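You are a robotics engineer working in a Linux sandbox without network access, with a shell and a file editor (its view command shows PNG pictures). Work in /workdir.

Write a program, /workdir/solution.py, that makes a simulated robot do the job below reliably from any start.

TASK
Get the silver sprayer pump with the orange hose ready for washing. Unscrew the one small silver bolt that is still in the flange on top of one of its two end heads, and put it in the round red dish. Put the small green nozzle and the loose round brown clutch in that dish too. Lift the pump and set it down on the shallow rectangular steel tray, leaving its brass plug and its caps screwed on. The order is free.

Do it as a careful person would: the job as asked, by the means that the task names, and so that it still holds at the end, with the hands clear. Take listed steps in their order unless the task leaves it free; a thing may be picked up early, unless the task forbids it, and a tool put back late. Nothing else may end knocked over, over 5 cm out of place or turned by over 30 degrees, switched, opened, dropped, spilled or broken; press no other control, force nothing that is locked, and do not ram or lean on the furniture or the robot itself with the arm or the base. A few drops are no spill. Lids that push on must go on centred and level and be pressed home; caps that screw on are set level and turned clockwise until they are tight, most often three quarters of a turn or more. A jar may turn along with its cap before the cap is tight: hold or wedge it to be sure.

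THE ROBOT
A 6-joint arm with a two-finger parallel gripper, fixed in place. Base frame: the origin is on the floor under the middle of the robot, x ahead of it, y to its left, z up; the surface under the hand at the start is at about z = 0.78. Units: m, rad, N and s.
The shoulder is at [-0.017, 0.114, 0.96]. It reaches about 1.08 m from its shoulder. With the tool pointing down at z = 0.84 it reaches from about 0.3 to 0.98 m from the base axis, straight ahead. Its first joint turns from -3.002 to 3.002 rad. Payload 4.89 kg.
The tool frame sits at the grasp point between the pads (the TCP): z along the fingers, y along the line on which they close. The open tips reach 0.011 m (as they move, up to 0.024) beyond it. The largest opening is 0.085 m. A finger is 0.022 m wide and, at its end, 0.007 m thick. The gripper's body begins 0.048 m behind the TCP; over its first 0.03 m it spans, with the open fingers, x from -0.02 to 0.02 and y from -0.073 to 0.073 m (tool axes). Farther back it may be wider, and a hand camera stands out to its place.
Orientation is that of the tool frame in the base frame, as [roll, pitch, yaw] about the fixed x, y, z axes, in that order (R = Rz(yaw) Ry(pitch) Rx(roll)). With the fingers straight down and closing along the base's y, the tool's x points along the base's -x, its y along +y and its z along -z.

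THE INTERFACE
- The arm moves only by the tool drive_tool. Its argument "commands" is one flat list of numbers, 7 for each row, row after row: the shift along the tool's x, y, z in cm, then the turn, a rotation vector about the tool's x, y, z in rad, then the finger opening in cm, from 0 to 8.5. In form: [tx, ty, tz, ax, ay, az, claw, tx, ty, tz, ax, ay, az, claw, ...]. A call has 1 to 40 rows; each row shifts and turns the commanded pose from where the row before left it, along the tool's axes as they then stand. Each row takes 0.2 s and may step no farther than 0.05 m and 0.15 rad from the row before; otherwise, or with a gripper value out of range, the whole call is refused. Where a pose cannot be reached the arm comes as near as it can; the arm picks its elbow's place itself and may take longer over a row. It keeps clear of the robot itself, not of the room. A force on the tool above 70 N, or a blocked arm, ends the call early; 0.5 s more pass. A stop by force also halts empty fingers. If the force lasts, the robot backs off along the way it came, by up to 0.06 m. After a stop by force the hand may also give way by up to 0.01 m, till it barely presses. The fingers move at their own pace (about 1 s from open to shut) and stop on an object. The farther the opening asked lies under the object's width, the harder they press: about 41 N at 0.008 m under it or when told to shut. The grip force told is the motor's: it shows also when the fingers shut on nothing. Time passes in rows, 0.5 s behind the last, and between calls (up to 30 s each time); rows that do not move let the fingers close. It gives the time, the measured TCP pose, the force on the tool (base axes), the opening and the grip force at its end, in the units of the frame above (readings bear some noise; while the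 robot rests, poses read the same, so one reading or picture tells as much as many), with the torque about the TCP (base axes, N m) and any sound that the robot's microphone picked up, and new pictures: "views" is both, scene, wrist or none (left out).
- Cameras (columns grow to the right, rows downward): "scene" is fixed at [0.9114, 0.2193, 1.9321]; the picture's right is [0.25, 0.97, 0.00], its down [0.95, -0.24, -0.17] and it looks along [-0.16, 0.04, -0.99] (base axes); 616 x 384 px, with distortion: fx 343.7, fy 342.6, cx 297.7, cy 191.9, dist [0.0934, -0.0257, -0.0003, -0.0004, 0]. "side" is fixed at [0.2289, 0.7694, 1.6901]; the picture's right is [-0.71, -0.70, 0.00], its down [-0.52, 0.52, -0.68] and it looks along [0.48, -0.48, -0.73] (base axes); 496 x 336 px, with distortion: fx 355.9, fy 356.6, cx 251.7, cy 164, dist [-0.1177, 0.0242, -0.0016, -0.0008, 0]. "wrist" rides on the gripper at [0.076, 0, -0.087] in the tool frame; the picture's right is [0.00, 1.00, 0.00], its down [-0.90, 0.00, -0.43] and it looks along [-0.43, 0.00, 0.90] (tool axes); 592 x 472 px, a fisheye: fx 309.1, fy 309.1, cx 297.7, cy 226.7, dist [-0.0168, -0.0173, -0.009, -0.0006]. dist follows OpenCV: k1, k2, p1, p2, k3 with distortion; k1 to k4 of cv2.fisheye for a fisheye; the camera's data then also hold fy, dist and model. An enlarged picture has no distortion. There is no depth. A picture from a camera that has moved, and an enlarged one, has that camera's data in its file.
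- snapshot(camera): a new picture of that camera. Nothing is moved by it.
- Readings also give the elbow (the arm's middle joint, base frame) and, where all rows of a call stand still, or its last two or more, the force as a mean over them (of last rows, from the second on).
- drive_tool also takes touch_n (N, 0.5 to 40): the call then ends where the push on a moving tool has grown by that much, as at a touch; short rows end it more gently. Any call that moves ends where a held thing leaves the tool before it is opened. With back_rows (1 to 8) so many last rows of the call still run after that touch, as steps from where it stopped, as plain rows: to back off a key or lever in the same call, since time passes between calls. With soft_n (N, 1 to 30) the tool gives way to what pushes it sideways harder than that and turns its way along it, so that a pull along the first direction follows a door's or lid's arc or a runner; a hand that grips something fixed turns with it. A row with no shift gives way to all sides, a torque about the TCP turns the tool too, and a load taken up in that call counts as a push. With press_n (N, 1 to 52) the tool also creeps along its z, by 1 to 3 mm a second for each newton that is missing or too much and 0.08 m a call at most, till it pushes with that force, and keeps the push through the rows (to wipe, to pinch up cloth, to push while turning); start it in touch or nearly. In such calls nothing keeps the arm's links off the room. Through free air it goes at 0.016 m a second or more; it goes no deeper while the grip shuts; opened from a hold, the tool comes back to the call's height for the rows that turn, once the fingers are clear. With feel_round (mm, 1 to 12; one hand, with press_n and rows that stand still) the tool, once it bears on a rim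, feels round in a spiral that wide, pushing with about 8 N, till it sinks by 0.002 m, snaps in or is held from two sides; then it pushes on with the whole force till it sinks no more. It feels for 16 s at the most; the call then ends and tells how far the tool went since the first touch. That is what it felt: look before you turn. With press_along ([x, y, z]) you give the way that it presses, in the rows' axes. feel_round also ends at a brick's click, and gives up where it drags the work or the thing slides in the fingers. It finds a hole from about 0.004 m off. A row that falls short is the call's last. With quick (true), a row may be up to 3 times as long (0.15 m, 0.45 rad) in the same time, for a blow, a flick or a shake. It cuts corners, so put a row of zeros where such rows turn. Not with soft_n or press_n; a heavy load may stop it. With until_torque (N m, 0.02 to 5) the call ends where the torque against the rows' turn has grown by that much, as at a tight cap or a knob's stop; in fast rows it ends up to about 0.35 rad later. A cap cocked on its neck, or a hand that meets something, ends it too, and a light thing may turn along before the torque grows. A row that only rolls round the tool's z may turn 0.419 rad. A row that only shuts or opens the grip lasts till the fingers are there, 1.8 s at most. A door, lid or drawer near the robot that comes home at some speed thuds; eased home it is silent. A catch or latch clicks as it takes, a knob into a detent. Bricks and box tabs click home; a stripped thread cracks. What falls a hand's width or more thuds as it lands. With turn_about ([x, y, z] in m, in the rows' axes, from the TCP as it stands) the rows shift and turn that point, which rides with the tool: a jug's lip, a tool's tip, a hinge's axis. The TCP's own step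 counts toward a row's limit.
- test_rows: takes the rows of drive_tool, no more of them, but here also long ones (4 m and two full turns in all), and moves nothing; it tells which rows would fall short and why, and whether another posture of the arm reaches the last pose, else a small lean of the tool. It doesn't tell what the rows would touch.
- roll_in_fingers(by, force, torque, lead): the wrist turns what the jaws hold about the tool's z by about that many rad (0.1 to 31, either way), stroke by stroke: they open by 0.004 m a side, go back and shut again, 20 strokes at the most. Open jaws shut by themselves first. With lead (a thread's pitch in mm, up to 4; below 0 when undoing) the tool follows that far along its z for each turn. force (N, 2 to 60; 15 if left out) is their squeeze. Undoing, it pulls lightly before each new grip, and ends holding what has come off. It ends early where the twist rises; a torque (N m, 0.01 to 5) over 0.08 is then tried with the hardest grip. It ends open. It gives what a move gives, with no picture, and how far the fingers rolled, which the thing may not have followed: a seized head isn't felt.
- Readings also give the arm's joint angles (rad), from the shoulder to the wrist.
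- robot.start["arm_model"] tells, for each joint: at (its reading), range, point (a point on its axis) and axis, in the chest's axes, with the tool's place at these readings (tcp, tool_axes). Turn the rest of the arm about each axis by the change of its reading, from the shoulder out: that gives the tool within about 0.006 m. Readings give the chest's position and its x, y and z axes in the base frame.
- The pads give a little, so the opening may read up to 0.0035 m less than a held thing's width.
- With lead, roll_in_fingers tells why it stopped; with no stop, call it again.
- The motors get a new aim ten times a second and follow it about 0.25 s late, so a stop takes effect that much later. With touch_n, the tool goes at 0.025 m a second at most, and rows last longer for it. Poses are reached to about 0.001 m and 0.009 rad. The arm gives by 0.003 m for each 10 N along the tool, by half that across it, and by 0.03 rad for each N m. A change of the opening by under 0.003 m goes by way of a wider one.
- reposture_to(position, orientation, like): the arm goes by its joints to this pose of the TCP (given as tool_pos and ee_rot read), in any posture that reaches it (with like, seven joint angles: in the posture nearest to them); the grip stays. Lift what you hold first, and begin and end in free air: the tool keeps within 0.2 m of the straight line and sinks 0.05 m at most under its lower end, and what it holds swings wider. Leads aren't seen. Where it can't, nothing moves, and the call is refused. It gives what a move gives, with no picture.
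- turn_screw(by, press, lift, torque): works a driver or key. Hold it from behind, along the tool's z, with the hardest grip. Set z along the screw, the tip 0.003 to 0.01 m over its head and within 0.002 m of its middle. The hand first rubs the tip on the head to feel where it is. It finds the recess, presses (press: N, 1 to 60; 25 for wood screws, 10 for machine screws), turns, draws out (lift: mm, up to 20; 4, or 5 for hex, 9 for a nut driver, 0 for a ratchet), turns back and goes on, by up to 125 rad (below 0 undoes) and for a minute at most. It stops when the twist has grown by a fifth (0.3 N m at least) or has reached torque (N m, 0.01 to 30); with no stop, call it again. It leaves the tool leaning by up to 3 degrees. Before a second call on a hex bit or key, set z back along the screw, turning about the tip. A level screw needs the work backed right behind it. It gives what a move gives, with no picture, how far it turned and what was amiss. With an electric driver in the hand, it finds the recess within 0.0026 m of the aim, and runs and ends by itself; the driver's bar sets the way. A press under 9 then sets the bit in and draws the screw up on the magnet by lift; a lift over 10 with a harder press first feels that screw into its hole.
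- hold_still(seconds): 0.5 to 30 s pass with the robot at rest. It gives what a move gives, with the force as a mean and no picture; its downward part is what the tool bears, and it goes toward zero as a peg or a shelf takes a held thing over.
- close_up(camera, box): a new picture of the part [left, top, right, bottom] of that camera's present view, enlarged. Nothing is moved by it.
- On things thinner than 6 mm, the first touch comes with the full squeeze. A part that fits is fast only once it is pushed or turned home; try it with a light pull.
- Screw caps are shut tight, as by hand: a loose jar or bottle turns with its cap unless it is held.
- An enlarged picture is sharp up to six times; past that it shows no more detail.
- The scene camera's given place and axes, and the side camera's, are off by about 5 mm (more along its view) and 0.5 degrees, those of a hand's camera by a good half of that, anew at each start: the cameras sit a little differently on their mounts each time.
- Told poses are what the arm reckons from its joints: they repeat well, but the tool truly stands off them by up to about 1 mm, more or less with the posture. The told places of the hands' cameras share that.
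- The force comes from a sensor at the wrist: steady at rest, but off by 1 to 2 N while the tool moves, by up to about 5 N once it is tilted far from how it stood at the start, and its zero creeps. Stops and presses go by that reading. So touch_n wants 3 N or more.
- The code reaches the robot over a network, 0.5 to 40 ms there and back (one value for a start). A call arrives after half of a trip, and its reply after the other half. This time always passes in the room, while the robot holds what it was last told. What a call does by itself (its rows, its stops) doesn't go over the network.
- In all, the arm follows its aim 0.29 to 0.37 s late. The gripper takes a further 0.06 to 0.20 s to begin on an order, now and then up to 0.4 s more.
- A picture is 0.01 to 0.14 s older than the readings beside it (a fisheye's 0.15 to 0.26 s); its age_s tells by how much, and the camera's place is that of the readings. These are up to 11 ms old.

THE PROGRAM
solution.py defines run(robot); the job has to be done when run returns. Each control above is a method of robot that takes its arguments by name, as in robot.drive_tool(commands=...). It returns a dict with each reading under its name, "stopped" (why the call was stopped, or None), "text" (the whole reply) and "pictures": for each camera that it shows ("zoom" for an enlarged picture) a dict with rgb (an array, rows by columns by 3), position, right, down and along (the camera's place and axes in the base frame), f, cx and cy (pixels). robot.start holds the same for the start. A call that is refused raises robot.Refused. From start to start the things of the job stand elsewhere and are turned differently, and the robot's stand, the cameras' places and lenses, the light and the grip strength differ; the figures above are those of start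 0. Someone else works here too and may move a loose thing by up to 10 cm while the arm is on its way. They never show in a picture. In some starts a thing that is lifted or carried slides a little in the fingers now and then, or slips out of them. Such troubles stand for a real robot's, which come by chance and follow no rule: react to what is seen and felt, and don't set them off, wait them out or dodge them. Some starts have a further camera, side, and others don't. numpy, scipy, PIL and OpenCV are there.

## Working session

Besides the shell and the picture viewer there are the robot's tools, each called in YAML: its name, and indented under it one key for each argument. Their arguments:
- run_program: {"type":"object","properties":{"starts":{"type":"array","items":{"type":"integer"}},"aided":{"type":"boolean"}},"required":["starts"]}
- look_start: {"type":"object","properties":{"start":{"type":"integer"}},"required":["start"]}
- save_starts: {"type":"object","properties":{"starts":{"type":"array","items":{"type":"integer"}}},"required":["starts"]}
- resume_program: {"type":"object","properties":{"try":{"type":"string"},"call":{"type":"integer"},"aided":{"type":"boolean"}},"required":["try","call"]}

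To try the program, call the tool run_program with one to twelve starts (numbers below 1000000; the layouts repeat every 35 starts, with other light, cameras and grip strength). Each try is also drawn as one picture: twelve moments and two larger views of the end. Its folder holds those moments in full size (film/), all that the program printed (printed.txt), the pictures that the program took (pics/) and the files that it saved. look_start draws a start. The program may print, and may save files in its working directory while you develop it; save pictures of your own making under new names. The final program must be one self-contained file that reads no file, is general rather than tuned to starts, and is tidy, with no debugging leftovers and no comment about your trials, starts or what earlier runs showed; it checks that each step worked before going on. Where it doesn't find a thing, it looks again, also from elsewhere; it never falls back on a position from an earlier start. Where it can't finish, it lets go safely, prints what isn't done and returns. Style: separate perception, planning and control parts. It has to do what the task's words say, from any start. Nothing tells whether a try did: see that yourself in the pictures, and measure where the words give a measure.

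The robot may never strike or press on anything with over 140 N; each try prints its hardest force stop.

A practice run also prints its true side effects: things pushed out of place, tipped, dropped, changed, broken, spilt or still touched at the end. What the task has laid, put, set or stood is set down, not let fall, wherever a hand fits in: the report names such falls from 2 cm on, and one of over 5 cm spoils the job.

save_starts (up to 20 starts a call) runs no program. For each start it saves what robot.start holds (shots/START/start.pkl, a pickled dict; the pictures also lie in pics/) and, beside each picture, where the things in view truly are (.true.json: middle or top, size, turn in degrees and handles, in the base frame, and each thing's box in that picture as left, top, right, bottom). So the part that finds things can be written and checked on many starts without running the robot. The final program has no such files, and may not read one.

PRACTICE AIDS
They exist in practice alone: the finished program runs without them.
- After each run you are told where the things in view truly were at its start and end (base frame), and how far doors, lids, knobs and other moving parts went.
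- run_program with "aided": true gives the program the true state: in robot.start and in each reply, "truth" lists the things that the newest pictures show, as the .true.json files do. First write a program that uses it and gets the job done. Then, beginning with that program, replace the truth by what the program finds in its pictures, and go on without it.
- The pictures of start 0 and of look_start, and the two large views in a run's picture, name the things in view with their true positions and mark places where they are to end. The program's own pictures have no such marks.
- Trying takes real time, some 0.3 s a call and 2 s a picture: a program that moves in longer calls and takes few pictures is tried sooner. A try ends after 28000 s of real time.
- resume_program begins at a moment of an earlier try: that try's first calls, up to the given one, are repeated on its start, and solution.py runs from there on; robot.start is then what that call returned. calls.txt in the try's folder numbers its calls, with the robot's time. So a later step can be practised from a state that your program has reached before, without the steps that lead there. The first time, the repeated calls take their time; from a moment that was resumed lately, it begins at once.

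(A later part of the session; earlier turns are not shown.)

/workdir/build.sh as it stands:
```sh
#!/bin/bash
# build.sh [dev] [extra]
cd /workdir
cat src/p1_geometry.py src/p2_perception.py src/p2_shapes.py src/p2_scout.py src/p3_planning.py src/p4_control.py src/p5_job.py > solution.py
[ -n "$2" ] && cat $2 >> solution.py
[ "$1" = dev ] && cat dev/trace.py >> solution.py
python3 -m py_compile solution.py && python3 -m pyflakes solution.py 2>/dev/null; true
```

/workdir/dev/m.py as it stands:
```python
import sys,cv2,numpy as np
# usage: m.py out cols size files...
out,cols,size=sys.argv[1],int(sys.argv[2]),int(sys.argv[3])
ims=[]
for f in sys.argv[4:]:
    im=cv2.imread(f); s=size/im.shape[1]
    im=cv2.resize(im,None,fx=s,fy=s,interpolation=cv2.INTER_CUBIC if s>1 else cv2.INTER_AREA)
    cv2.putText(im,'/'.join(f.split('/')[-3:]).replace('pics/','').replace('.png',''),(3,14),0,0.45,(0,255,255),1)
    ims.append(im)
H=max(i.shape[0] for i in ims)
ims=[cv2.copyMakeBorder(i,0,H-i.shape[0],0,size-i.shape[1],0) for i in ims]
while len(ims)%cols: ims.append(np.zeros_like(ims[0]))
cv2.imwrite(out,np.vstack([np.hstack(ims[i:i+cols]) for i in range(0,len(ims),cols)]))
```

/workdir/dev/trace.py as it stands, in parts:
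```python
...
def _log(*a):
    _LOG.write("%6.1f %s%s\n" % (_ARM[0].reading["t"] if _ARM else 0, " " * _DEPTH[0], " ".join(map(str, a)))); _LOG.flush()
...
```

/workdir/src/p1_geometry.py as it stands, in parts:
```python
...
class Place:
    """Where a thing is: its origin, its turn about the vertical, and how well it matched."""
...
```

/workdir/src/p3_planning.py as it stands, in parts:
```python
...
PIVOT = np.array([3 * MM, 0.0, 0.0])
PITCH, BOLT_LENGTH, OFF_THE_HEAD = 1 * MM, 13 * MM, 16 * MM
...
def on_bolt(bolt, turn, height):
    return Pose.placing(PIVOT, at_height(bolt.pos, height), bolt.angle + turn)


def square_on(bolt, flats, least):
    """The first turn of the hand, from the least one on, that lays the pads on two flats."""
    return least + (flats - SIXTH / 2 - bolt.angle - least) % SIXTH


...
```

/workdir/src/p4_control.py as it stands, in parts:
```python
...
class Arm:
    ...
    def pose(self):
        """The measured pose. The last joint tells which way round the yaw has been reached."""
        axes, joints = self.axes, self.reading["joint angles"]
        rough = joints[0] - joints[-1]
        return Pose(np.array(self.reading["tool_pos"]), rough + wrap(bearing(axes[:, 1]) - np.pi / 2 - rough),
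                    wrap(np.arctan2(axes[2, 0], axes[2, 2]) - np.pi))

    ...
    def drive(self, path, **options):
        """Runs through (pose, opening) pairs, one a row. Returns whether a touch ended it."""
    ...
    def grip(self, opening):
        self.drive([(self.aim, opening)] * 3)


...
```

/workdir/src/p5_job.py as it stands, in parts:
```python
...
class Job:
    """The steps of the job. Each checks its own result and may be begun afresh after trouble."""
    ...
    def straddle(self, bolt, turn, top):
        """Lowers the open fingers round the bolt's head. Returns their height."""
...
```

View /workdir/runs/031_start20/film.png

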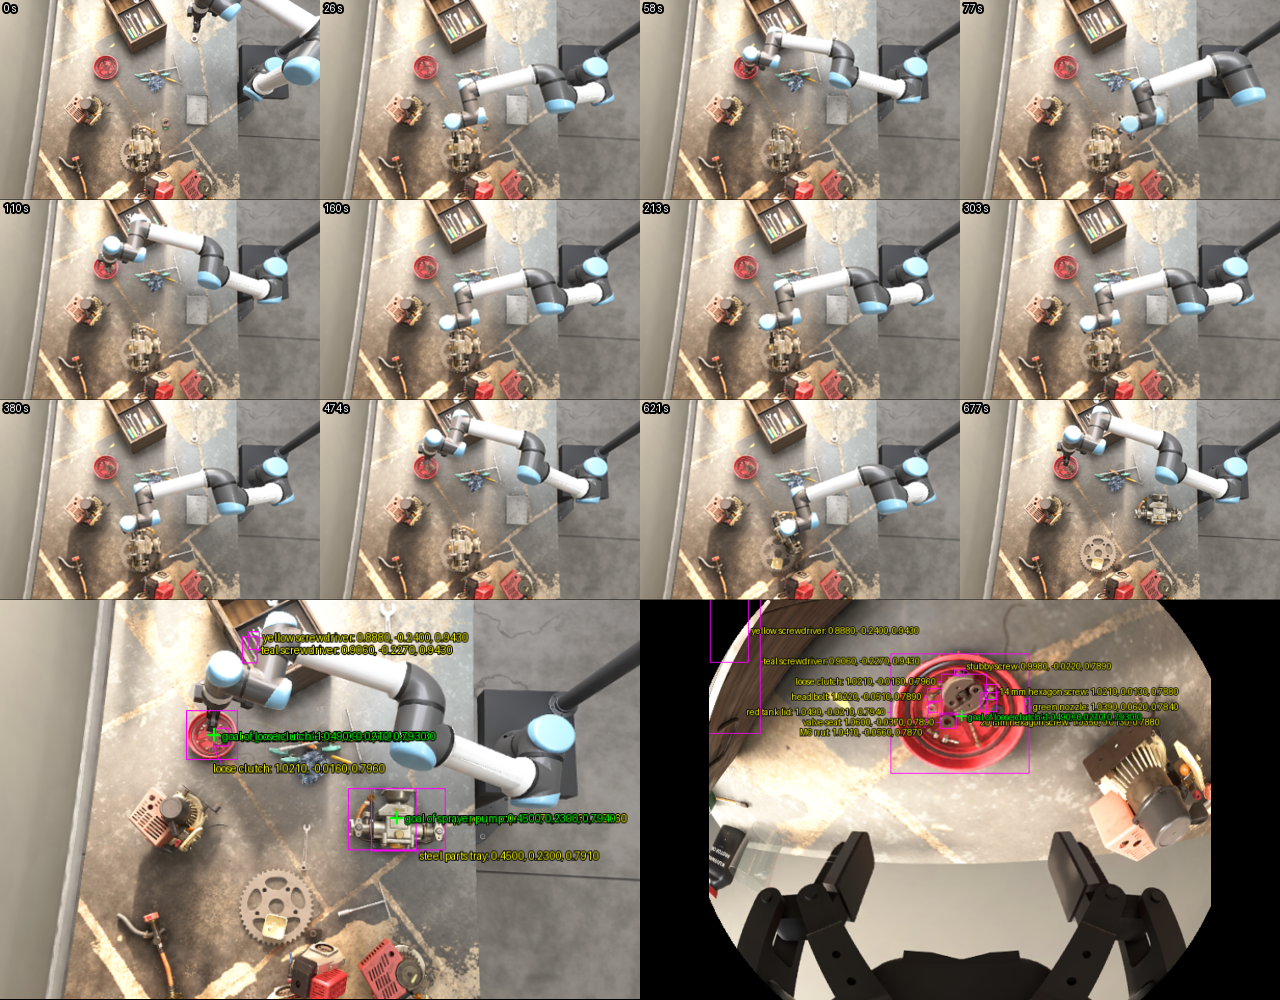

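```bash
cd /workdir; for n in 015 016 017 018 019; do echo "=== $n"; awk '/^def run/{p=1} p' runs/${n}_start9/solution.py | head -48 | cut -c1-170; echo "--- printed"; tail -n 25 runs/${n}_start9/printed.txt | cut -c1-200; done 2>&1 | head -260
```

```text
=== 015
def run(robot):
    a=A(robot)
    pc=np.array(a.truth('sprayer pump')['centre'])
    O=np.array([0.805,0.5305+round((pc[1]-0.525)/0.05)*0.05,0]);u=np.array([0.990,0.139,0]);v=np.array([-0.139,0.990,0])
    B=O+u*0.0215-v*0.1216
    def tr():
        b=a.truth('head bolt',B+Z*0.85);p=a.truth('sprayer pump')
        return 'bolt %s %s %s pump %s %s %s'%(b['centre'],b['yaw'],b['tilt'],p['centre'],p['yaw'],p['tilt'])
    def look(n):
        r=a.snap('wrist','s'); a.last=dict(a.last,truth=r['truth'])
        print('  ',tr())
    off=0.003
    def pose(th,z):
        R=down(0.14+th); return B+Z*z-R[:,0]*off,R
    h=np.pi/6
    a.go(*pose(-h,0.95),claw=1.7,quiet=True)
    a.go(*pose(-h,0.90),quiet=True); look(0)
    z=0.8812
    a.go(*pose(-h,z),step=0.003,quiet=True)
    def call(rows,**k):
        a.last=robot.drive_tool(commands=[float(x) for r in rows for x in r],turn_about=[off,0,0],**k)
        if a.last['stopped']: print(a.last['stopped'])
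    S=lambda c,n=1:[[0,0,0,0,0,0,c]]*n
    T=lambda c,s:[[0,0,0,0,0,s*np.pi/9,c]]*3
    pull=0.15
    for i in range(4):
        rows=[]
        if i: rows+=[[0,0,pull-0.1/6,0,0,0,0]]+S(0)+S(1.6)+T(1.6,1)+S(1.6)
        rows+=S(0)+T(0,-1)+[[0,0,-pull,0,0,0,0]]+S(0,4)
        call(rows)
        print(i,a.st()[:125],tr())
    call(S(1.6)); a.sync()
    a.go(a.cp+Z*0.06,quiet=True)
    G=O-u*0.023; R=down(0.14)
    def hold():
        a.last=robot.hold_still(seconds=1.0); print('hold',a.st(),tr())
    a.go(G+Z*0.93,R,claw=8.5,quiet=True)
    a.go(G+Z*0.88,R,quiet=True)
    a.go(G+Z*0.85,R,step=0.002,touch_n=4)
    a.go(a.cp+Z*0.0045,R,quiet=True); look(1)
    a.grip(0); hold()
    a.go(a.cp+Z*0.012,R,step=0.002,quiet=True); hold()
    a.go(a.cp+Z*0.03,R,step=0.005,quiet=True); hold()
    a.last=robot.hold_still(seconds=10.0);hold()
--- printed
   bolt [0.843, 0.363, 0.853] -82.0 0 pump [0.77, 0.475, 0.825] -82.0 0
0 p [0.8456, 0.3649, 0.8811] yaw -2.477 F [-0.2, -2.0, -2.7] M [-0.07, -0.04, -0.02] w 0.01 g 19.9 t 8.6 bolt [0.843, 0.363, 0.853] -82.0 0 pump [0.77, 0.475, 0.825] -82.0 0
1 p [0.8457, 0.365, 0.8815] yaw -2.479 F [1.4, -2.1, -2.4] M [0.01, 0.09, -0.01] w 0.01 g 19.7 t 13.4 bolt [0.843, 0.363, 0.853] -82.0 0 pump [0.77, 0.475, 0.825] -82.0 0
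2 p [0.846, 0.3649, 0.8821] yaw -2.484 F [0.4, -0.8, -3.0] M [-0.06, 0.09, -0.02] w 0.01 g 19.6 t 18.4 bolt [0.843, 0.363, 0.853] -82.0 0 pump [0.77, 0.475, 0.825] -82.0 0
3 p [0.8461, 0.3649, 0.882] yaw -2.478 F [0.2, -1.9, -2.9] M [-0.02, 0.04, -0.02] w 0.01 g 19.5 t 23.2 bolt [0.843, 0.363, 0.853] -82.0 0 pump [0.77, 0.475, 0.825] -82.0 0
STOP stopped in row 15: the force on the tool changed by as much as was asked; the commanded pose now lies on the row's line, as far along as the tool got
go err [-0.4 -0.6  5.9] 0.0017 p [0.7818, 0.4767, 0.8559] yaw -3.000 F [-0.1, 0.0, 0.2] M [-0.01, 0.08, 0.01] w 0.0852 g 0.2 t 31.7 stopped in row 15: the force on the tool changed by as much as was a
Traceback (most recent call last):
  File "solution.py", line 117, in run
    a.go(a.cp+Z*0.0045,R,quiet=True); look(1)
                                      ~~~~^^^
  File "solution.py", line 88, in look
    print('  ',tr())
               ~~^^
  File "solution.py", line 85, in tr
    return 'bolt %s %s %s pump %s %s %s'%(b['centre'],b['yaw'],b['tilt'],p['centre'],p['yaw'],p['tilt'])
                                          ~^^^^^^^^^^
TypeError: 'NoneType' object is not subscriptable
=== 016
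def run(robot):
    a=A(robot)
    pc=np.array(a.truth('sprayer pump')['centre'])
    O=np.array([0.805,0.5305+round((pc[1]-0.525)/0.05)*0.05,0]);u=np.array([0.990,0.139,0]);v=np.array([-0.139,0.990,0])
    B=O+u*0.0215-v*0.1216
    def tr():
        b=a.truth('head bolt',B+Z*0.85);p=a.truth('sprayer pump')
        return 'bolt %s %s %s pump %s %s'%(b['centre'],b['yaw'],b['tilt'],p['centre'][:2],p['yaw'])
    def look(n):
        r=a.snap('wrist','s'); a.last=dict(a.last,truth=r['truth'])
        print('  ',tr())
    off=0.003
    def pose(th,z):
        R=down(0.14+th); return B+Z*z-R[:,0]*off,R
    h=np.pi/6
    a.go(*pose(-h,0.95),claw=1.7,quiet=True)
    a.go(*pose(-h,0.90),quiet=True); look(0)
    z=0.8808
    a.go(*pose(-h,z),step=0.003,quiet=True)
    def call(rows,**k):
        a.last=robot.drive_tool(commands=[float(x) for r in rows for x in r],turn_about=[off,0,0],**k)
        if a.last['stopped']: print(a.last['stopped'])
    S=lambda c,n=1:[[0,0,0,0,0,0,c]]*n
    call(S(0)+S(0,3)); print(a.st()[:125],tr())
    for i in range(12):
        call([[0,0,0,0,0,-np.pi/36,0]]+S(0,3)); l=a.last
        print(i,l['ee_rot'][2],l['wrist_force'],l['moment'][2],l['grip_width'],l['finger_force'],tr())
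    call(S(1.6)+[[0,0,0,0,0,np.pi/9,1.6]]*3)
    a.last=robot.roll_in_fingers(by=-0.5,force=60,torque=1.0); print(a.st(),tr())
    a.last=robot.roll_in_fingers(by=-0.5,force=60,torque=1.0,lead=-1); print(a.st(),tr())
--- printed
   bolt [0.843, 0.363, 0.853] -82.0 0 pump [0.77, 0.475] -82.0
p [0.8456, 0.3619, 0.8814] yaw 2.759 F [0.4, -0.9, 0.8] M [-0.12, 0.05, 0.02] w 0.01 g 20.0 t 7.6 bolt [0.843, 0.363, 0.853] -82.0 0 pump [0.77, 0.475] -82.0
0 2.841 [0.6, 0.7, -0.1] -0.08 0.0104 20.1 bolt [0.843, 0.363, 0.853] -82.0 0 pump [0.77, 0.475] -82.0
1 2.927 [1.0, 1.7, 0.1] -0.13 0.0108 20.1 bolt [0.843, 0.363, 0.853] -81.0 0 pump [0.77, 0.475] -82.0
2 3.016 [0.9, 1.1, -0.3] -0.11 0.0112 20.1 bolt [0.843, 0.363, 0.853] -81.0 0 pump [0.77, 0.475] -82.0
3 3.101 [1.0, -0.3, -0.2] -0.11 0.0112 19.9 bolt [0.843, 0.363, 0.853] -81.0 0 pump [0.77, 0.475] -82.0
4 -3.089 [0.5, 1.0, 0.2] -0.08 0.0116 20.0 bolt [0.843, 0.363, 0.853] -82.0 0 pump [0.77, 0.475] -82.0
5 -3.006 [0.0, -0.3, 0.0] -0.06 0.0116 19.4 bolt [0.843, 0.363, 0.853] -82.0 0 pump [0.77, 0.475] -82.0
6 -2.916 [0.6, -2.6, 0.0] -0.03 0.0116 20.1 bolt [0.843, 0.363, 0.853] -82.0 0 pump [0.77, 0.475] -82.0
7 -2.831 [0.7, -2.7, 0.4] 0.0 0.0112 19.6 bolt [0.843, 0.363, 0.853] -82.0 0 pump [0.77, 0.475] -82.0
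8 -2.74 [-0.2, -2.4, 0.6] 0.03 0.0112 20.0 bolt [0.843, 0.363, 0.853] -82.0 0 pump [0.77, 0.475] -82.0
9 -2.648 [0.8, -2.5, 0.0] 0.04 0.0108 19.4 bolt [0.843, 0.363, 0.853] -82.0 0 pump [0.77, 0.475] -82.0
10 -2.558 [0.3, -1.4, 0.0] 0.12 0.0104 19.8 bolt [0.843, 0.363, 0.853] -82.0 0 pump [0.77, 0.475] -82.0
11 -2.478 [1.4, -2.6, -0.5] -0.03 0.01 19.4 bolt [0.843, 0.363, 0.853] -82.0 0 pump [0.77, 0.475] -82.0
p [0.8455, 0.3624, 0.8812] yaw -3.025 F [0.8, 0.0, -0.2] M [-0.01, 0.12, 0.01] w 0.0164 g 0.1 t 32.1 fingers rolled: -0.506 | strokes: 1 bolt [0.843, 0.363, 0.853] -82.0 0 pump [0.77, 0.475] -82.0
p [0.8453, 0.3629, 0.8814] yaw -2.524 F [0.2, -0.1, -0.8] M [0.01, 0.03, 0.0] w 0.0185 g 0.0 t 37.6 fingers rolled: -0.506 | strokes: 1 bolt [0.844, 0.363, 0.853] -82.0 0 pump [0.77, 0.475] -82.0
=== 017
def run(robot):
    a=A(robot)
    pc=np.array(a.truth('sprayer pump')['centre']); dy=round((pc[1]-0.525)/0.05)*0.05
    O=np.array([0.805,0.5305+dy,0]);u=np.array([0.990,0.139,0]);v=np.array([-0.139,0.990,0])
    def tr():
        p=a.truth('sprayer pump')
        return 'pump %s %s %s %s'%(p['centre'],p['yaw'],p['tilt'],p['foot_top_z'])
    def view(T,yaw,lean,d,half,name):
        p,R=lookpose(T,yaw,lean,d,0.25)
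        a.go([a.cp[0],a.cp[1],max(a.cp[2],0.98)],quiet=True); a.go([p[0],p[1],0.98],R,quiet=True); a.go(p,R,quiet=True)
        r=a.snap('wrist',name); zz(a,'wrist',r['pictures']['wrist'],T,half,name+'z')
        for t in r['truth']:
            if 'spanner' in t['name']: print(t)
    view([0.544,0.56+dy,0.786],0,0,0.22,150,'ts')
    view([0.729,0.382+dy,0.783],0,0,0.22,130,'sp')
    G=O-u*0.023; R=down(0.14)
    def hold():
        a.last=robot.hold_still(seconds=1.0); print('hold',a.st()[:120],tr())
    a.go([a.cp[0],a.cp[1],0.95],quiet=True)
    a.go(G+Z*0.93,R,claw=8.5,quiet=True)
    a.go(G+Z*0.88,R,quiet=True)
    a.go(G+Z*0.86,R,step=0.002,quiet=True); r=a.snap('wrist','s')
    a.grip(0); hold()
    for i in range(4):
        a.go(a.cp+Z*0.004,R,step=0.002,quiet=True); hold()
    a.go(a.cp+Z*0.02,R,step=0.005,quiet=True); hold()
    a.last=robot.hold_still(seconds=10.0);hold()
--- printed
{'name': 'short T-spanner', 'centre': [0.544, 0.51, 0.786], 'size': [0.153, 0.124, 0.017], 'yaw': 18.0, 'tilt': 2, 'foot_top_z': [0.775, 0.797]}
{'name': '10 mm spanner', 'centre': [0.729, 0.332, 0.783], 'size': [0.148, 0.023, 0.006], 'yaw': -92.0, 'tilt': 0, 'foot_top_z': [0.78, 0.786]}
grip 0 p [0.7822, 0.476, 0.8619] yaw -3.002 F [-1.4, -5.0, 2.0] M [-0.03, 0.0, 0.04] w 0.0792 g 20.2 t 16.8
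hold p [0.7822, 0.476, 0.8619] yaw -3.002 F [-1.4, -4.7, 1.7] M [-0.06, -0.03, 0.05] w 0.0792 g 19.9 t 18.3 pump [0.77, 0.475, 0.825] -82.0 0 [0.78, 0.87]
hold p [0.7822, 0.476, 0.8619] yaw -3.002 F [-0.3, -4.0, -3.2] M [-0.05, -0.02, 0.05] w 0.0792 g 19.5 t 21.1 pump [0.77, 0.475, 0.825] -82.0 0 [0.78, 0.87]
hold p [0.7821, 0.4762, 0.8619] yaw -3.004 F [1.7, -3.2, -10.1] M [0.04, 0.01, 0.0] w 0.0792 g 19.8 t 23.8 pump [0.769, 0.475, 0.825] -82.0 0 [0.78, 0.87]
hold p [0.7829, 0.4782, 0.8643] yaw -3.002 F [0.5, -0.1, -22.8] M [0.06, 0.03, 0.0] w 0.0792 g 19.6 t 26.6 pump [0.77, 0.477, 0.827] -82.0 0 [0.782, 0.873]
hold p [0.7821, 0.4783, 0.8764] yaw -3.002 F [1.0, 0.6, -22.3] M [-0.03, 0.09, 0.01] w 0.0792 g 19.1 t 30.2 pump [0.77, 0.477, 0.84] -82.0 0 [0.794, 0.885]
hold p [0.7819, 0.4786, 0.8961] yaw -3.002 F [0.5, 0.6, -22.7] M [-0.01, 0.03, -0.01] w 0.0792 g 19.6 t 33.3 pump [0.769, 0.478, 0.859] -82.0 0 [0.814, 0.905]
hold p [0.782, 0.4786, 0.8961] yaw -3.002 F [0.7, 0.5, -22.6] M [-0.01, 0.07, -0.01] w 0.0792 g 19.8 t 45.3 pump [0.77, 0.478, 0.859] -82.0 0 [0.813, 0.905]
=== 018
def run(robot):
    a=A(robot)
    pc=np.array(a.truth('sprayer pump')['centre']); dy=round((pc[1]-0.525)/0.05)*0.05
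    O=np.array([0.805,0.5305+dy,0]);u=np.array([0.990,0.139,0]);v=np.array([-0.139,0.990,0])
    B=O+u*0.0215-v*0.1216
    def tr():
        s=''
        for n in ['head bolt','sprayer pump','10 mm spanner']:
            p=a.truth(n,B+Z*0.85)
            if p: s+=' %s %s %s %s'%(n[:4],p['centre'],p['yaw'],p['tilt'])
        return s
    def look(T,half,name):
        r=a.snap('wrist',name); zz(a,'wrist',r['pictures']['wrist'],T,half,name+'z'); a.last=dict(a.last,truth=r['truth'])
    e=np.array([np.cos(np.radians(88)),np.sin(np.radians(88)),0])
    C=np.array([0.729,0.382+dy,0]); H=C-e*0.063; L=0.058
    G=H+e*L; R=down(np.radians(88))
    a.go(G+Z*0.95,R,claw=2.2,quiet=True); a.go(G+Z*0.84,R,quiet=True); look(H+Z*0.785,70,'a')
    a.go(G+Z*0.8055,R,step=0.005); a.grip(0); look(H+Z*0.785,70,'b')
    a.go(a.cp+Z*0.006,step=0.002,quiet=True); a.go(a.cp-e*0.06,step=0.01,quiet=True); print(a.st()[:120],tr())
    a.go(a.cp+Z*0.03+[0.03,0,0],step=0.01,quiet=True)
    a.go(a.cp,down(0),quiet=True); R=down(0.14-np.pi/2); a.go(a.cp,R,quiet=True)
    z=0.8055+0.0757
    a.go(B-v*(L+0.03)+Z*z,R,step=0.015); look(B-v*0.015+Z*0.86,90,'c'); print(tr())
    a.go(B-v*(L+0.016)+Z*z,R,step=0.005); look(B-v*0.005+Z*0.86,70,'d'); print(tr())
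    a.go(B-v*(L-0.002)+Z*z,R,step=0.001,touch_n=4); look(B+Z*0.86,70,'e'); print(tr())
    piv=a.cR.T@(B+Z*z-a.cp); print(piv)
    for i in range(8):
        a.last=robot.drive_tool(commands=[0,0,0,0,0,-0.045,0]*2+[0]*14,turn_about=[float(x) for x in piv]); print(a.st()[:125],tr())
    look(B+Z*0.86,70,'f')
--- printed
go err [-0.   0.7 -0.1] 0.0054 p [0.7288, 0.3277, 0.8054] yaw -1.606 F [0.0, 0.7, 0.8] M [-0.09, -0.01, 0.01] w 0.022 g 0.0 t 6.6
grip 0 p [0.7287, 0.3277, 0.8054] yaw -1.606 F [-0.4, 0.6, 1.3] M [-0.1, -0.04, 0.01] w 0.0085 g 20.0 t 7.8
p [0.7266, 0.2674, 0.8111] yaw -1.606 F [0.5, 0.3, -0.6] M [-0.05, 0.09, 0.0] w 0.0085 g 20.2 t 11.2  head [0.843, 0.363, 0.853] -82.0 0 spra [0.77, 0.475, 0.825] -82.0 0 10 m [0.726, 0.272, 0.789] -9
go err [-0.2  0.3  0.2] 0.0024 p [0.8552, 0.2763, 0.8814] yaw 1.712 F [0.4, 0.3, -0.9] M [-0.06, 0.05, 0.01] w 0.0085 g 19.8 t 21.3
 head [0.843, 0.363, 0.853] -82.0 0 spra [0.77, 0.475, 0.825] -82.0 0 10 m [0.856, 0.272, 0.859] 98.0 0
go err [ 1.1 -2.3  0.6] 0.0093 p [0.8546, 0.2875, 0.8818] yaw 1.709 F [3.9, -7.0, 0.6] M [-0.12, 0.01, -0.11] w 0.0085 g 19.5 t 22.6
 head [0.844, 0.365, 0.853] -82.0 0 spra [0.769, 0.476, 0.825] -82.0 0 10 m [0.855, 0.283, 0.859] 98.0 1
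go err [ 1.1 -2.7  0.6] 0.0059 p [0.8521, 0.305, 0.8818] yaw 1.708 F [4.2, -5.8, 1.3] M [-0.1, 0.11, -0.09] w 0.0085 g 19.9 t 26.9
 head [0.841, 0.382, 0.853] -79.0 0 spra [0.762, 0.491, 0.825] -79.0 0 10 m [0.852, 0.301, 0.86] 98.0 1
[5.59837784e-02 2.84289614e-05 1.11029808e-16]
p [0.8576, 0.3072, 0.882] yaw 1.799 F [4.3, -3.0, -0.3] M [-0.11, -0.06, -0.16] w 0.0085 g 19.8 t 28.4  head [0.841, 0.383, 0.853] -79.0 0 spra [0.762, 0.491, 0.825] -79.0 0 10 m [0.858, 0.303, 0.86] 
p [0.862, 0.309, 0.882] yaw 1.889 F [4.0, -3.0, -0.1] M [-0.12, -0.15, -0.16] w 0.0085 g 19.7 t 29.8  head [0.84, 0.383, 0.853] -79.0 0 spra [0.762, 0.491, 0.825] -79.0 0 10 m [0.863, 0.305, 0.86] 108
p [0.8665, 0.3113, 0.8818] yaw 1.975 F [3.0, -1.8, -0.3] M [-0.01, -0.13, -0.13] w 0.0085 g 18.6 t 31.2  head [0.839, 0.383, 0.853] -80.0 0 spra [0.761, 0.491, 0.825] -80.0 0 10 m [0.868, 0.307, 0.859
p [0.8708, 0.3141, 0.882] yaw 2.072 F [2.4, -1.0, -0.1] M [-0.15, 0.0, -0.03] w 0.0085 g 19.9 t 32.7  head [0.838, 0.382, 0.853] -80.0 0 spra [0.761, 0.492, 0.825] -80.0 0 10 m [0.873, 0.31, 0.86] 118
p [0.8749, 0.3174, 0.8823] yaw 2.161 F [2.0, 0.2, -0.3] M [-0.07, -0.1, -0.11] w 0.0085 g 20.0 t 34.1  head [0.838, 0.382, 0.853] -80.0 0 spra [0.761, 0.492, 0.825] -80.0 0 10 m [0.878, 0.314, 0.86] 1
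p [0.8795, 0.3201, 0.8819] yaw 2.250 F [3.5, -0.6, 0.1] M [-0.1, -0.09, -0.14] w 0.0085 g 19.4 t 35.5  head [0.838, 0.382, 0.853] -80.0 0 spra [0.761, 0.492, 0.825] -80.0 0 10 m [0.882, 0.317, 0.86] 1
p [0.8828, 0.323, 0.8819] yaw 2.339 F [3.9, -2.6, -0.3] M [-0.01, -0.1, -0.11] w 0.0085 g 19.5 t 37.0  head [0.837, 0.382, 0.853] -81.0 0 spra [0.761, 0.492, 0.825] -81.0 0 10 m [0.886, 0.32, 0.86] 13
p [0.8863, 0.3259, 0.8818] yaw 2.428 F [4.1, -2.4, 0.7] M [-0.01, 0.01, -0.07] w 0.0085 g 20.1 t 38.4  head [0.836, 0.381, 0.853] -81.0 0 spra [0.761, 0.492, 0.825] -81.0 0 10 m [0.89, 0.323, 0.86] 13
=== 019
def run(robot):
    a=A(robot)
    pc=np.array(a.truth('sprayer pump')['centre']); dy=round((pc[1]-0.525)/0.05)*0.05
    O=np.array([0.805,0.5305+dy,0]);u=np.array([0.990,0.139,0]);v=np.array([-0.139,0.990,0])
    B=O+u*0.0215-v*0.1216
    def tr():
        s=''
        for n in ['head bolt','sprayer pump','10 mm spanner']:
            p=a.truth(n,B+Z*0.85)
            if p: s+=' %s %s %s %s'%(n[:4],p['centre'],p['yaw'],p['tilt'])
        return s
    def look(T,half,name):
        r=a.snap('wrist',name); zz(a,'wrist',r['pictures']['wrist'],T,half,name+'z'); a.last=dict(a.last,truth=r['truth'])
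    e=np.array([np.cos(np.radians(88)),np.sin(np.radians(88)),0])
    C=np.array([0.729,0.382+dy,0]); H=C-e*0.063; L=0.058
    G=H+e*L; R=down(np.radians(88))
    def probe(P,R,z0,claw,name):
        a.go(P+Z*(z0+0.03),R,claw=claw,quiet=True); a.go(P+Z*z0,R,quiet=True,step=0.01)
        a.last=robot.drive_tool(commands=[0,0,0.05,0,0,0,claw]*30,touch_n=3); a.sync(); print(name,a.p[2]-0.0243,a.last['wrist_force'])
        a.go(P+Z*(z0+0.03),R,quiet=True)
    Rb=down(0.14)
    a.go(B+Z*0.95,Rb,claw=0,quiet=True)
    probe(B+u*0.006,Rb,0.893,0,'bolt top')
    probe(B+u*0.004,Rb,0.889,1.5,'flange')
    probe(O+v*0.1216+u*0.026,Rb,0.889,0,'flange2')
    a.go(G+Z*0.93,Rb,claw=2.2,quiet=True)
    probe(G,R,0.812,2.2,'table')
    a.go(G+Z*0.86,R,claw=2.2,quiet=True); a.go(G+Z*0.84,R,quiet=True)
    a.go(G+Z*0.8055,R,step=0.005); a.grip(0)
    a.go(a.cp+Z*0.006,step=0.002,quiet=True); a.go(a.cp-e*0.06,step=0.01,quiet=True); print(a.st()[:120],tr())
    a.go(a.cp+Z*0.03+[0.03,0,0],step=0.01,quiet=True)
    a.go(a.cp,down(0),quiet=True); R=down(0.14-np.pi/2); a.go(a.cp,R,quiet=True)
    z=0.8055+0.0775
    a.go(B-v*(L+0.03)+Z*z,R,step=0.015); look(B-v*0.015+Z*0.86,90,'c'); print(tr())
    a.go(B-v*(L+0.016)+Z*z,R,step=0.005); look(B-v*0.005+Z*0.86,70,'d'); print(tr())
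    a.go(B-v*(L-0.002)+Z*z,R,step=0.001,touch_n=3); look(B+Z*0.86,70,'e'); print(tr())
    piv=a.cR.T@(B+Z*z-a.cp); print(piv)
    for i in range(8):
        a.last=robot.drive_tool(commands=[0,0,0,0,0,-0.045,0]*2+[0]*14,turn_about=[float(x) for x in piv]); print(a.st()[:125],tr())
    look(B+Z*0.86,70,'f')
--- printed
flange 0.8563000000000001 [0.3, 0.5, 0.4]
STOP : [[1.0, 0.0001, 0.0], [-0.0001, 1.0, 0.0], [0.0, 0.0, 1.0]]
STOP : [[1.0, 0.0, 0.0], [0.0, 1.0, 0.0], [0.0, 0.0, 1.0]]
flange2 0.8769 [0.5, 0.7, -0.2]
STOP : [[1.0, 0.0, 0.0], [0.0, 1.0, 0.0], [0.0, 0.0, 1.0]]
table 0.7803 [0.1, -0.1, 0.9]
go err [0.6 0.3 0.2] 0.0053 p [0.7294, 0.3273, 0.8057] yaw -1.609 F [0.7, 0.7, -0.1] M [-0.1, 0.1, 0.03] w 0.022 g 0.1 t 43.4
grip 0 p [0.7294, 0.3273, 0.8056] yaw -1.609 F [0.6, 0.7, -0.2] M [-0.11, 0.09, 0.01] w 0.0085 g 19.9 t 44.7
p [0.7271, 0.2666, 0.8117] yaw -1.609 F [0.0, 0.6, -0.4] M [-0.1, 0.01, -0.01] w 0.0085 g 19.9 t 47.9  spra [0.77, 0.475, 0.825] -82.0 0 10 m [0.727, 0.272, 0.789] -92.0 0
go err [0.5 0.6 0.6] 0.0047 p [0.8559, 0.2766, 0.8836] yaw 1.715 F [0.3, 0.6, -0.2] M [-0.11, 0.03, 0.0] w 0.0085 g 19.5 t 58.1
 head [0.843, 0.363, 0.853] -82.0 0 spra [0.77, 0.475, 0.825] -82.0 0 10 m [0.856, 0.272, 0.861] 98.0 0
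go err [ 0.8  0.5 -0.3] 0.0042 p [0.8543, 0.2903, 0.8827] yaw 1.715 F [1.0, 0.4, -0.4] M [-0.05, 0.13, 0.01] w 0.0085 g 19.7 t 59.4
 head [0.843, 0.363, 0.853] -82.0 0 spra [0.77, 0.475, 0.825] -82.0 0 10 m [0.855, 0.286, 0.86] 98.0 0
STOP stopped in row 5: the force on the tool changed by as much as was asked; the commanded pose now lies on the row's line, as far along as the tool got
```

```bash
cd /workdir; for d in runs/014_start*; do echo -n "$(basename $d): "; grep -o " g [0-9.]*" $d/printed.txt | sort -k2 -n | tail -1 | tr '\n' ' '; grep -E "^[0-9]+ p" $d/printed.txt | tail -1 | grep -o "bolt.*" | cut -c1-50; echo; done | grep -v '^$'; for d in runs/02[6-9]* runs/03[01]*; do [ -f $d/log.txt ] && echo "$(basename $d) $(grep -m1 -o 'loosen_by_hand -> .*' $d/log.txt) $(grep -c 'held thing left' $d/log.txt)"; done; grep -n -A3 "> loosen_by_hand" runs/031_start13/log.txt | cut -c1-170; grep -n "> loosen_by_hand" -A3 runs/026_start9/log.txt | cut -c1-170
```

```text
014_start1:  g 33.4 
014_start10:  g 22.6 
014_start11:  g 27.9 
014_start12:  g 19.2 
014_start13:  g 19.1 
014_start3:  g 26.1 
014_start4:  g 29.9 
014_start5:  g 22.1 
014_start6:  g 20.0 
014_start7:  g 29.7 
014_start8:  g 33.9 
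014_start9:  g 16.2 
026_start1 loosen_by_hand -> True  0
026_start2 loosen_by_hand -> False  0
026_start20 loosen_by_hand -> True  1
026_start9 loosen_by_hand -> False  0
027_start0  1
027_start13  1
027_start20  0
027_start5  1
028_start13  3
028_start20  1
028_start5  0
029_start1 loosen_by_hand -> False  0
029_start17 loosen_by_hand -> True  0
029_start2 loosen_by_hand -> False  0
029_start20 loosen_by_hand -> True  2
030_start1  0
030_start13  0
030_start28  0
031_start1 loosen_by_hand -> True  0
031_start13 loosen_by_hand -> False  0
031_start20 loosen_by_hand -> True  1
031_start28 loosen_by_hand -> False  5
177: 163.6    > loosen_by_hand  P(842.6 313.8 780.0 a8.0 s0.36) 0.8859
178- 163.6     . #108 rows 22  -> [843.  314.  930.5] F[ 0.2  0.1 -0.6] Mz -0.01 w49.9 
179- 168.6     locate V48 bolt head P(842.6 313.8 780.0 a8.0 s0.36) 0.002 3.142 -> P(843.2 313.5 780.0 a9.3 s0.52) 
180- 168.6     > straddle  P(842.6 313.8 780.0 a8.0 s0.36) -0.5007 0.8859
148: 172.4  > loosen_by_hand  P(842.7 362.2 780.0 a8.1 s0.29) 0.8859
149- 172.4   > flats  P(842.7 362.2 780.0 a8.1 s0.29) 0
150- 172.4    . #93 rows 22  -> [842.6 361.6 929.8] F[ 0.2 -0.4  0. ] Mz 0.01 w50.1 
151- 177.4    locate V41 bolt head P(842.7 362.2 780.0 a8.1 s0.29) 0.002 3.142 -> P(842.9 362.6 780.0 a9.2 s0.55) 
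```

```bash
cd /workdir; sed -n '148,165p' runs/026_start9/log.txt | cut -c1-170; sed -n '90,94p' runs/026_start9/calls.txt; cat > dev/x3.py <<'EOF'


def run(robot):
    job = Job(robot); arm, scout, hand = job.arm, job.scout, job.hand
    bolt = Place(np.array([0.8427, 0.3622, 0.78]), np.radians(8.1)); top = 0.8859
    def truth(tag):
        tr = robot.snapshot(camera="wrist").get("truth", [])
        y = [(t["centre"], t["yaw"]) for t in tr if t["name"] == "head bolt" and t["centre"][2] > 0.82]
        p = [(t["centre"], t["yaw"]) for t in tr if t["name"] == "sprayer pump"]
        _log("TRUTH", tag, y, p, "g", arm.reading["finger_force"])
        return y and abs(y[0][1] + 82) > 6
    flats = np.radians(9.2)
    sq = square_on(bolt, flats, -0.7)
    height = job.straddle(bolt, sq, top)
    truth("start")
    P = dict(turn_about=list(PIVOT))
    at = lambda t, o: (on_bolt(bolt, t, height), o)
    def back(frm, to, o=OFF_THE_HEAD):
        arm.grip(o); arm.drive([at(t, o) for t in np.linspace(frm, to, 8)] + [at(to, o)] * 2, **P)
    # a: quick from square
    arm.grip(0.0)
    arm.drive([at(sq + 0.44, 0), at(sq + 0.88, 0), at(sq + 0.88, 0), at(sq + 0.88, 0)], quick=True, **P)
    if truth("quick from square"): return
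    # b: quick with run-up through the second square
    back(sq + 0.88, -0.6); arm.grip(0.0)
    arm.drive([at(-0.6 + 0.44 * k, 0) for k in (1, 2, 3, 3, 3)], quick=True, **P)
    if truth("quick run-up"): return
    # c: slam
    back(0.72, sq + 0.2)
    for k in range(3):
        arm.grip(0.0); arm.grip(0.022)
    if truth("slam"): return
    # d: pressing
    back(sq + 0.2, sq)
    arm.grip(0.0)
    arm.drive([at(sq, 0)] * 10, press_n=6, **P); height = arm.pose.pos[2]
    arm.drive([at(sq + 0.05 * k, 0) for k in range(1, 12)], press_n=6, **P)
    if truth("press"): return
EOF
./build.sh dev dev/x3.py
```

```text
 172.4  > loosen_by_hand  P(842.7 362.2 780.0 a8.1 s0.29) 0.8859
 172.4   > flats  P(842.7 362.2 780.0 a8.1 s0.29) 0
 172.4    . #93 rows 22  -> [842.6 361.6 929.8] F[ 0.2 -0.4  0. ] Mz 0.01 w50.1 
 177.4    locate V41 bolt head P(842.7 362.2 780.0 a8.1 s0.29) 0.002 3.142 -> P(842.9 362.6 780.0 a9.2 s0.55) 
 177.4   flats -> 0.1604 
 177.4   > straddle  P(842.7 362.2 780.0 a8.1 s0.29) -0.5039 0.8859
 177.4    . #96 rows 17  -> [845.2 360.6 893.7] F[1.  0.4 0.5] Mz 0.00 w16.0 
 181.6    . #97 rows 15 touch -> [845.3 360.4 881.5] F[0.4 0.8 0.5] Mz 0.00 w16.0 
 185.2    . #98 rows 1  -> [845.3 360.4 881.6] F[0.8 0.5 0.7] Mz 0.00 w16.0 
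 186.0   straddle -> 0.8813 
 186.0   . #99 rows 9 turn_ -> [845.6 363.4 881.8] F[1.  0.8 0.3] Mz 0.00 w11.2 
 188.8   . #100 rows 3  -> [845.7 363.  881.7] F[ 0.6 -0.1  0.5] Mz 0.01 w16.0 
 190.5   > flats  P(842.7 362.2 780.0 a8.1 s0.29) 0
 190.5    . #101 rows 25  -> [841.7 361.7 930. ] F[0.5 0.1 0.5] Mz 0.01 w50.1 
 196.1    locate V43 bolt head P(842.7 362.2 780.0 a8.1 s0.29) 0.002 3.142 -> P(842.6 362.0 780.0 a8.2 s0.56) 
 196.1   flats -> 0.1439 
 196.1  loosen_by_hand -> False 
 196.1  > loosen_with_spanner  P(805.2 479.2 780.0 a8.1 s0.59) P(842.7 362.2 780.0 a8.1 s0.29) 0.8859
90 166.6 s drive_tool
91 171.2 s drive_tool
92 172.4 s drive_tool
93 177.4 s drive_tool
94 177.4 s snapshot
```

resume_program:
  try: "026_start9"
  call: 92
  aided: true

```text
start 9: the program ran to its end; ended at 215 s after 28 calls; force stops 0; side effects: pump is still touched; head bolt is still touched; picture: runs/033_start9/film.png
truly, at the start (base frame, m): green nozzle middle [0.644, 0.36, 0.784], turned -158.0 degrees; red tank lid middle [1.044, 0.045, 0.794], turned 83.0 degrees; sprayer pump middle [0.77, 0.475, 0.825], turned -82.0 degrees; steel parts tray middle [0.45, 0.23, 0.791], turned -90.0 degrees; loose clutch middle [0.646, 0.32, 0.785], turned -90.0 degrees; small screwdriver middle [0.595, 0.049, 0.786], turned 162.0 degrees; blue rag middle [0.72, 0.067, 0.793]; 4.5 mm T-handle hex key middle [0.666, -0.032, 0.785], turned -80.0 degrees; long T-spanner middle [0.702, -0.014, 0.796], turned 16.0 degrees; 10 mm spanner middle [0.729, 0.332, 0.783], turned -92.0 degrees; 3 mm T-handle hex key middle [0.714, -0.048, 0.787], turned -117.0 degrees; grease cup middle [0.775, 0.381, 0.833], turned 98.0 degrees; 4 mm T-handle hex key middle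 [0.794, -0.009, 0.785], turned -86.0 degrees; steel pin middle [0.8, 0.034, 0.789], turned -172.0 degrees; clutch drum middle [0.693, 0.464, 0.825], turned to 0.0 degrees (shut 0.0, open 360.0); 3 mm T-handle hex key middle [0.822, -0.03, 0.787], turned -98.0 degrees
truly, at the end (base frame, m): green nozzle middle [1.039, 0.006, 0.791], turned 138.0 degrees; red tank lid middle [1.044, 0.045, 0.794], turned 83.0 degrees; sprayer pump middle [0.77, 0.475, 0.825], turned -82.0 degrees; steel parts tray middle [0.45, 0.23, 0.791], turned -90.0 degrees; loose clutch middle [1.026, 0.061, 0.796], turned -87.0 degrees; head bolt middle [0.843, 0.363, 0.853], turned -82.0 degrees; grease cup middle [0.775, 0.381, 0.833], turned 98.0 degrees; drain plug middle [0.822, 0.482, 0.865], turned -82.0 degrees; oil cap middle [0.856, 0.487, 0.829], turned -82.0 degrees; 10 mm spanner middle [0.729, 0.332, 0.783], turned -92.0 degrees; chain sprocket middle [0.81, 0.518, 0.782], turned -90.0 degrees; clutch drum middle [0.693, 0.464, 0.825], turned to -0.0 degrees (shut 0.0, open 360.0); stop wire middle [1.027, 0.282, 0.785]; grease cup middle [0.749, 0.567, 0.833], turned 98.0 degrees; primer bulb middle [1.07, 0.299, 0.873], slid to -0.0 (shut 0.0, open 0.006); air filter cover middle [0.811, 0.578, 0.791], turned -100.0 degrees
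truly, parts that move: clutch drum turns from 0 (shut) to 360 (open) degrees: 0 at the start, 0 to 0 on the way, -0 at the end; clutch rotor turns from 0 (shut) to 360 (open) degrees: 0 at the start, 0 to 0 on the way, 0 at the end; primer bulb slides from 0 (shut) to 6 (open) mm: -0 at the start, -0 to -0 on the way, -0 at the end; choke lever turns from 0 (shut) to 60 (open) degrees: 0 at the start, 0 to 0 on the way, 0 at the end
```

```bash
cd /workdir; d=$(ls -d runs/* | tail -1); echo $d; cut -c1-220 $d/log.txt
```

```text
runs/033_start9
 172.4 > straddle  P(842.7 362.2 780.0 a8.1 s0.00) -0.5044 0.8859
 172.4  . #1 rows 13  -> [845.6 361.5 893.7] F[ 0.6 -0.2  0.4] Mz -0.01 w16.0 
 175.7  . #2 rows 15 touch -> [845.5 361.6 881.6] F[0.1 0.5 1.3] Mz 0.01 w16.0 
 179.3  . #3 rows 1  -> [845.5 361.6 881.8] F[0.1 0.2 1. ] Mz 0.01 w16.0 
 180.1 straddle -> 0.8813 
 180.1 TRUTH start [([0.843, 0.363, 0.853], -82.0)] [([0.77, 0.475, 0.825], -82.0)] g 0.0
 180.1 . #5 rows 3  -> [845.6 361.9 881.8] F[0.3 1.3 0.9] Mz 0.01 w10.0 
 181.6 . #6 rows 4 quick,turn_ -> [844.7 363.9 881.8] F[0.  1.2 0.6] Mz 0.03 w10.8 
 183.0 TRUTH quick from square [([0.843, 0.363, 0.853], -82.0)] [([0.77, 0.475, 0.825], -82.0)] g 19.9
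 183.0 . #8 rows 3  -> [844.6 363.9 881.7] F[0.6 0.5 0.6] Mz -0.01 w16.4 
 184.5 . #9 rows 10 turn_ -> [845.5 360.2 881.2] F[0.6 0.7 0.1] Mz 0.00 w16.4 
 187.1 . #10 rows 3  -> [845.7 360.7 881.3] F[ 1.3  2.3 -0.1] Mz 0.07 w10.4 
 188.5 . #11 rows 5 quick,turn_ -> [844.4 364.3 881.4] F[0.  0.1 0.3] Mz -0.11 w10.8 
 190.2 TRUTH quick run-up [([0.843, 0.363, 0.853], -82.0)] [([0.77, 0.475, 0.825], -82.0)] g 19.9
 190.2 . #13 rows 3  -> [844.4 364.2 881.4] F[ 0.2 -0.2  0.4] Mz 0.01 w15.6 
 191.6 . #14 rows 10 turn_ -> [845.7 361.  881.5] F[ 1.   0.6 -0.4] Mz 0.00 w15.6 
 194.2 . #15 rows 3  -> [845.7 361.7 881.4] F[0.9 3.5 0.4] Mz -0.03 w10.8 
 195.7 . #16 rows 3  -> [845.7 361.7 881.4] F[0.4 1.  0.7] Mz 0.01 w21.6 
 197.1 . #17 rows 3  -> [845.7 361.7 881.4] F[0.4 0.8 0.5] Mz 0.00 w10.8 
 198.7 . #18 rows 3  -> [845.7 361.7 881.4] F[0.6 0.6 0.3] Mz 0.00 w21.6 
 200.4 . #19 rows 3  -> [845.7 361.7 881.4] F[ 0.3  0.3 -0.1] Mz 0.00 w10.8 
 202.0 . #20 rows 3  -> [845.7 361.7 881.4] F[0.3 0.3 0.6] Mz 0.01 w21.6 
 203.6 TRUTH slam [([0.842, 0.363, 0.853], -82.0)] [([0.77, 0.475, 0.825], -82.0)] g 0.0
 203.6 . #22 rows 3  -> [845.7 361.7 881.4] F[ 0.7  0.4 -0.2] Mz 0.01 w15.6 
 205.1 . #23 rows 10 turn_ -> [845.7 361.  881.1] F[1.  0.8 0.3] Mz -0.01 w15.6 
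 207.7 . #24 rows 3  -> [845.7 361.1 881.1] F[0.7 1.7 0.4] Mz -0.02 w10.0 
 209.3 . #25 rows 10 press,turn_ -> [845.8 361.  880.9] F[-0.2 -0.1  5.1] Mz -0.06 w10.0 
 212.0 . #26 rows 11 press,turn_ -> [845.8 362.7 880.5] F[2.6 0.8 6.9] Mz -0.04 w11.6 
 214.9 TRUTH press [([0.843, 0.363, 0.853], -82.0)] [([0.77, 0.475, 0.825], -82.0)] g 19.5
```

```bash
cd /workdir; grep -n "locate V[0-9]* 10 mm spanner.* 0.008 0.3" runs/031_start28/log.txt | awk '{print $4, $NF, $(NF-1)}' | awk '$2>"s0.7"' | tr '\n' ';'; python3 dev/m.py v/a.png 3 530 runs/031_start28/V056.jpg runs/031_start28/V130.jpg runs/031_start28/V059.jpg runs/031_start28/V058.jpg runs/031_start28/V132.jpg runs/031_start28/V133.jpg
```

```text
V56 s0.86) a-92.0;V58 s0.75) a-92.3;V130 s0.83) a-153.2;V132 s0.72) a-153.0;10 s0.80) a23.4;10 s0.83) a23.5;10 s0.85) a-95.4;10 s0.77) a-95.6;10 s0.85) a-121.9;10 s0.78) a-121.6;10 s0.86) a-114.4;10 s0.77) a-114.2;10 s0.84) a-92.3;
```

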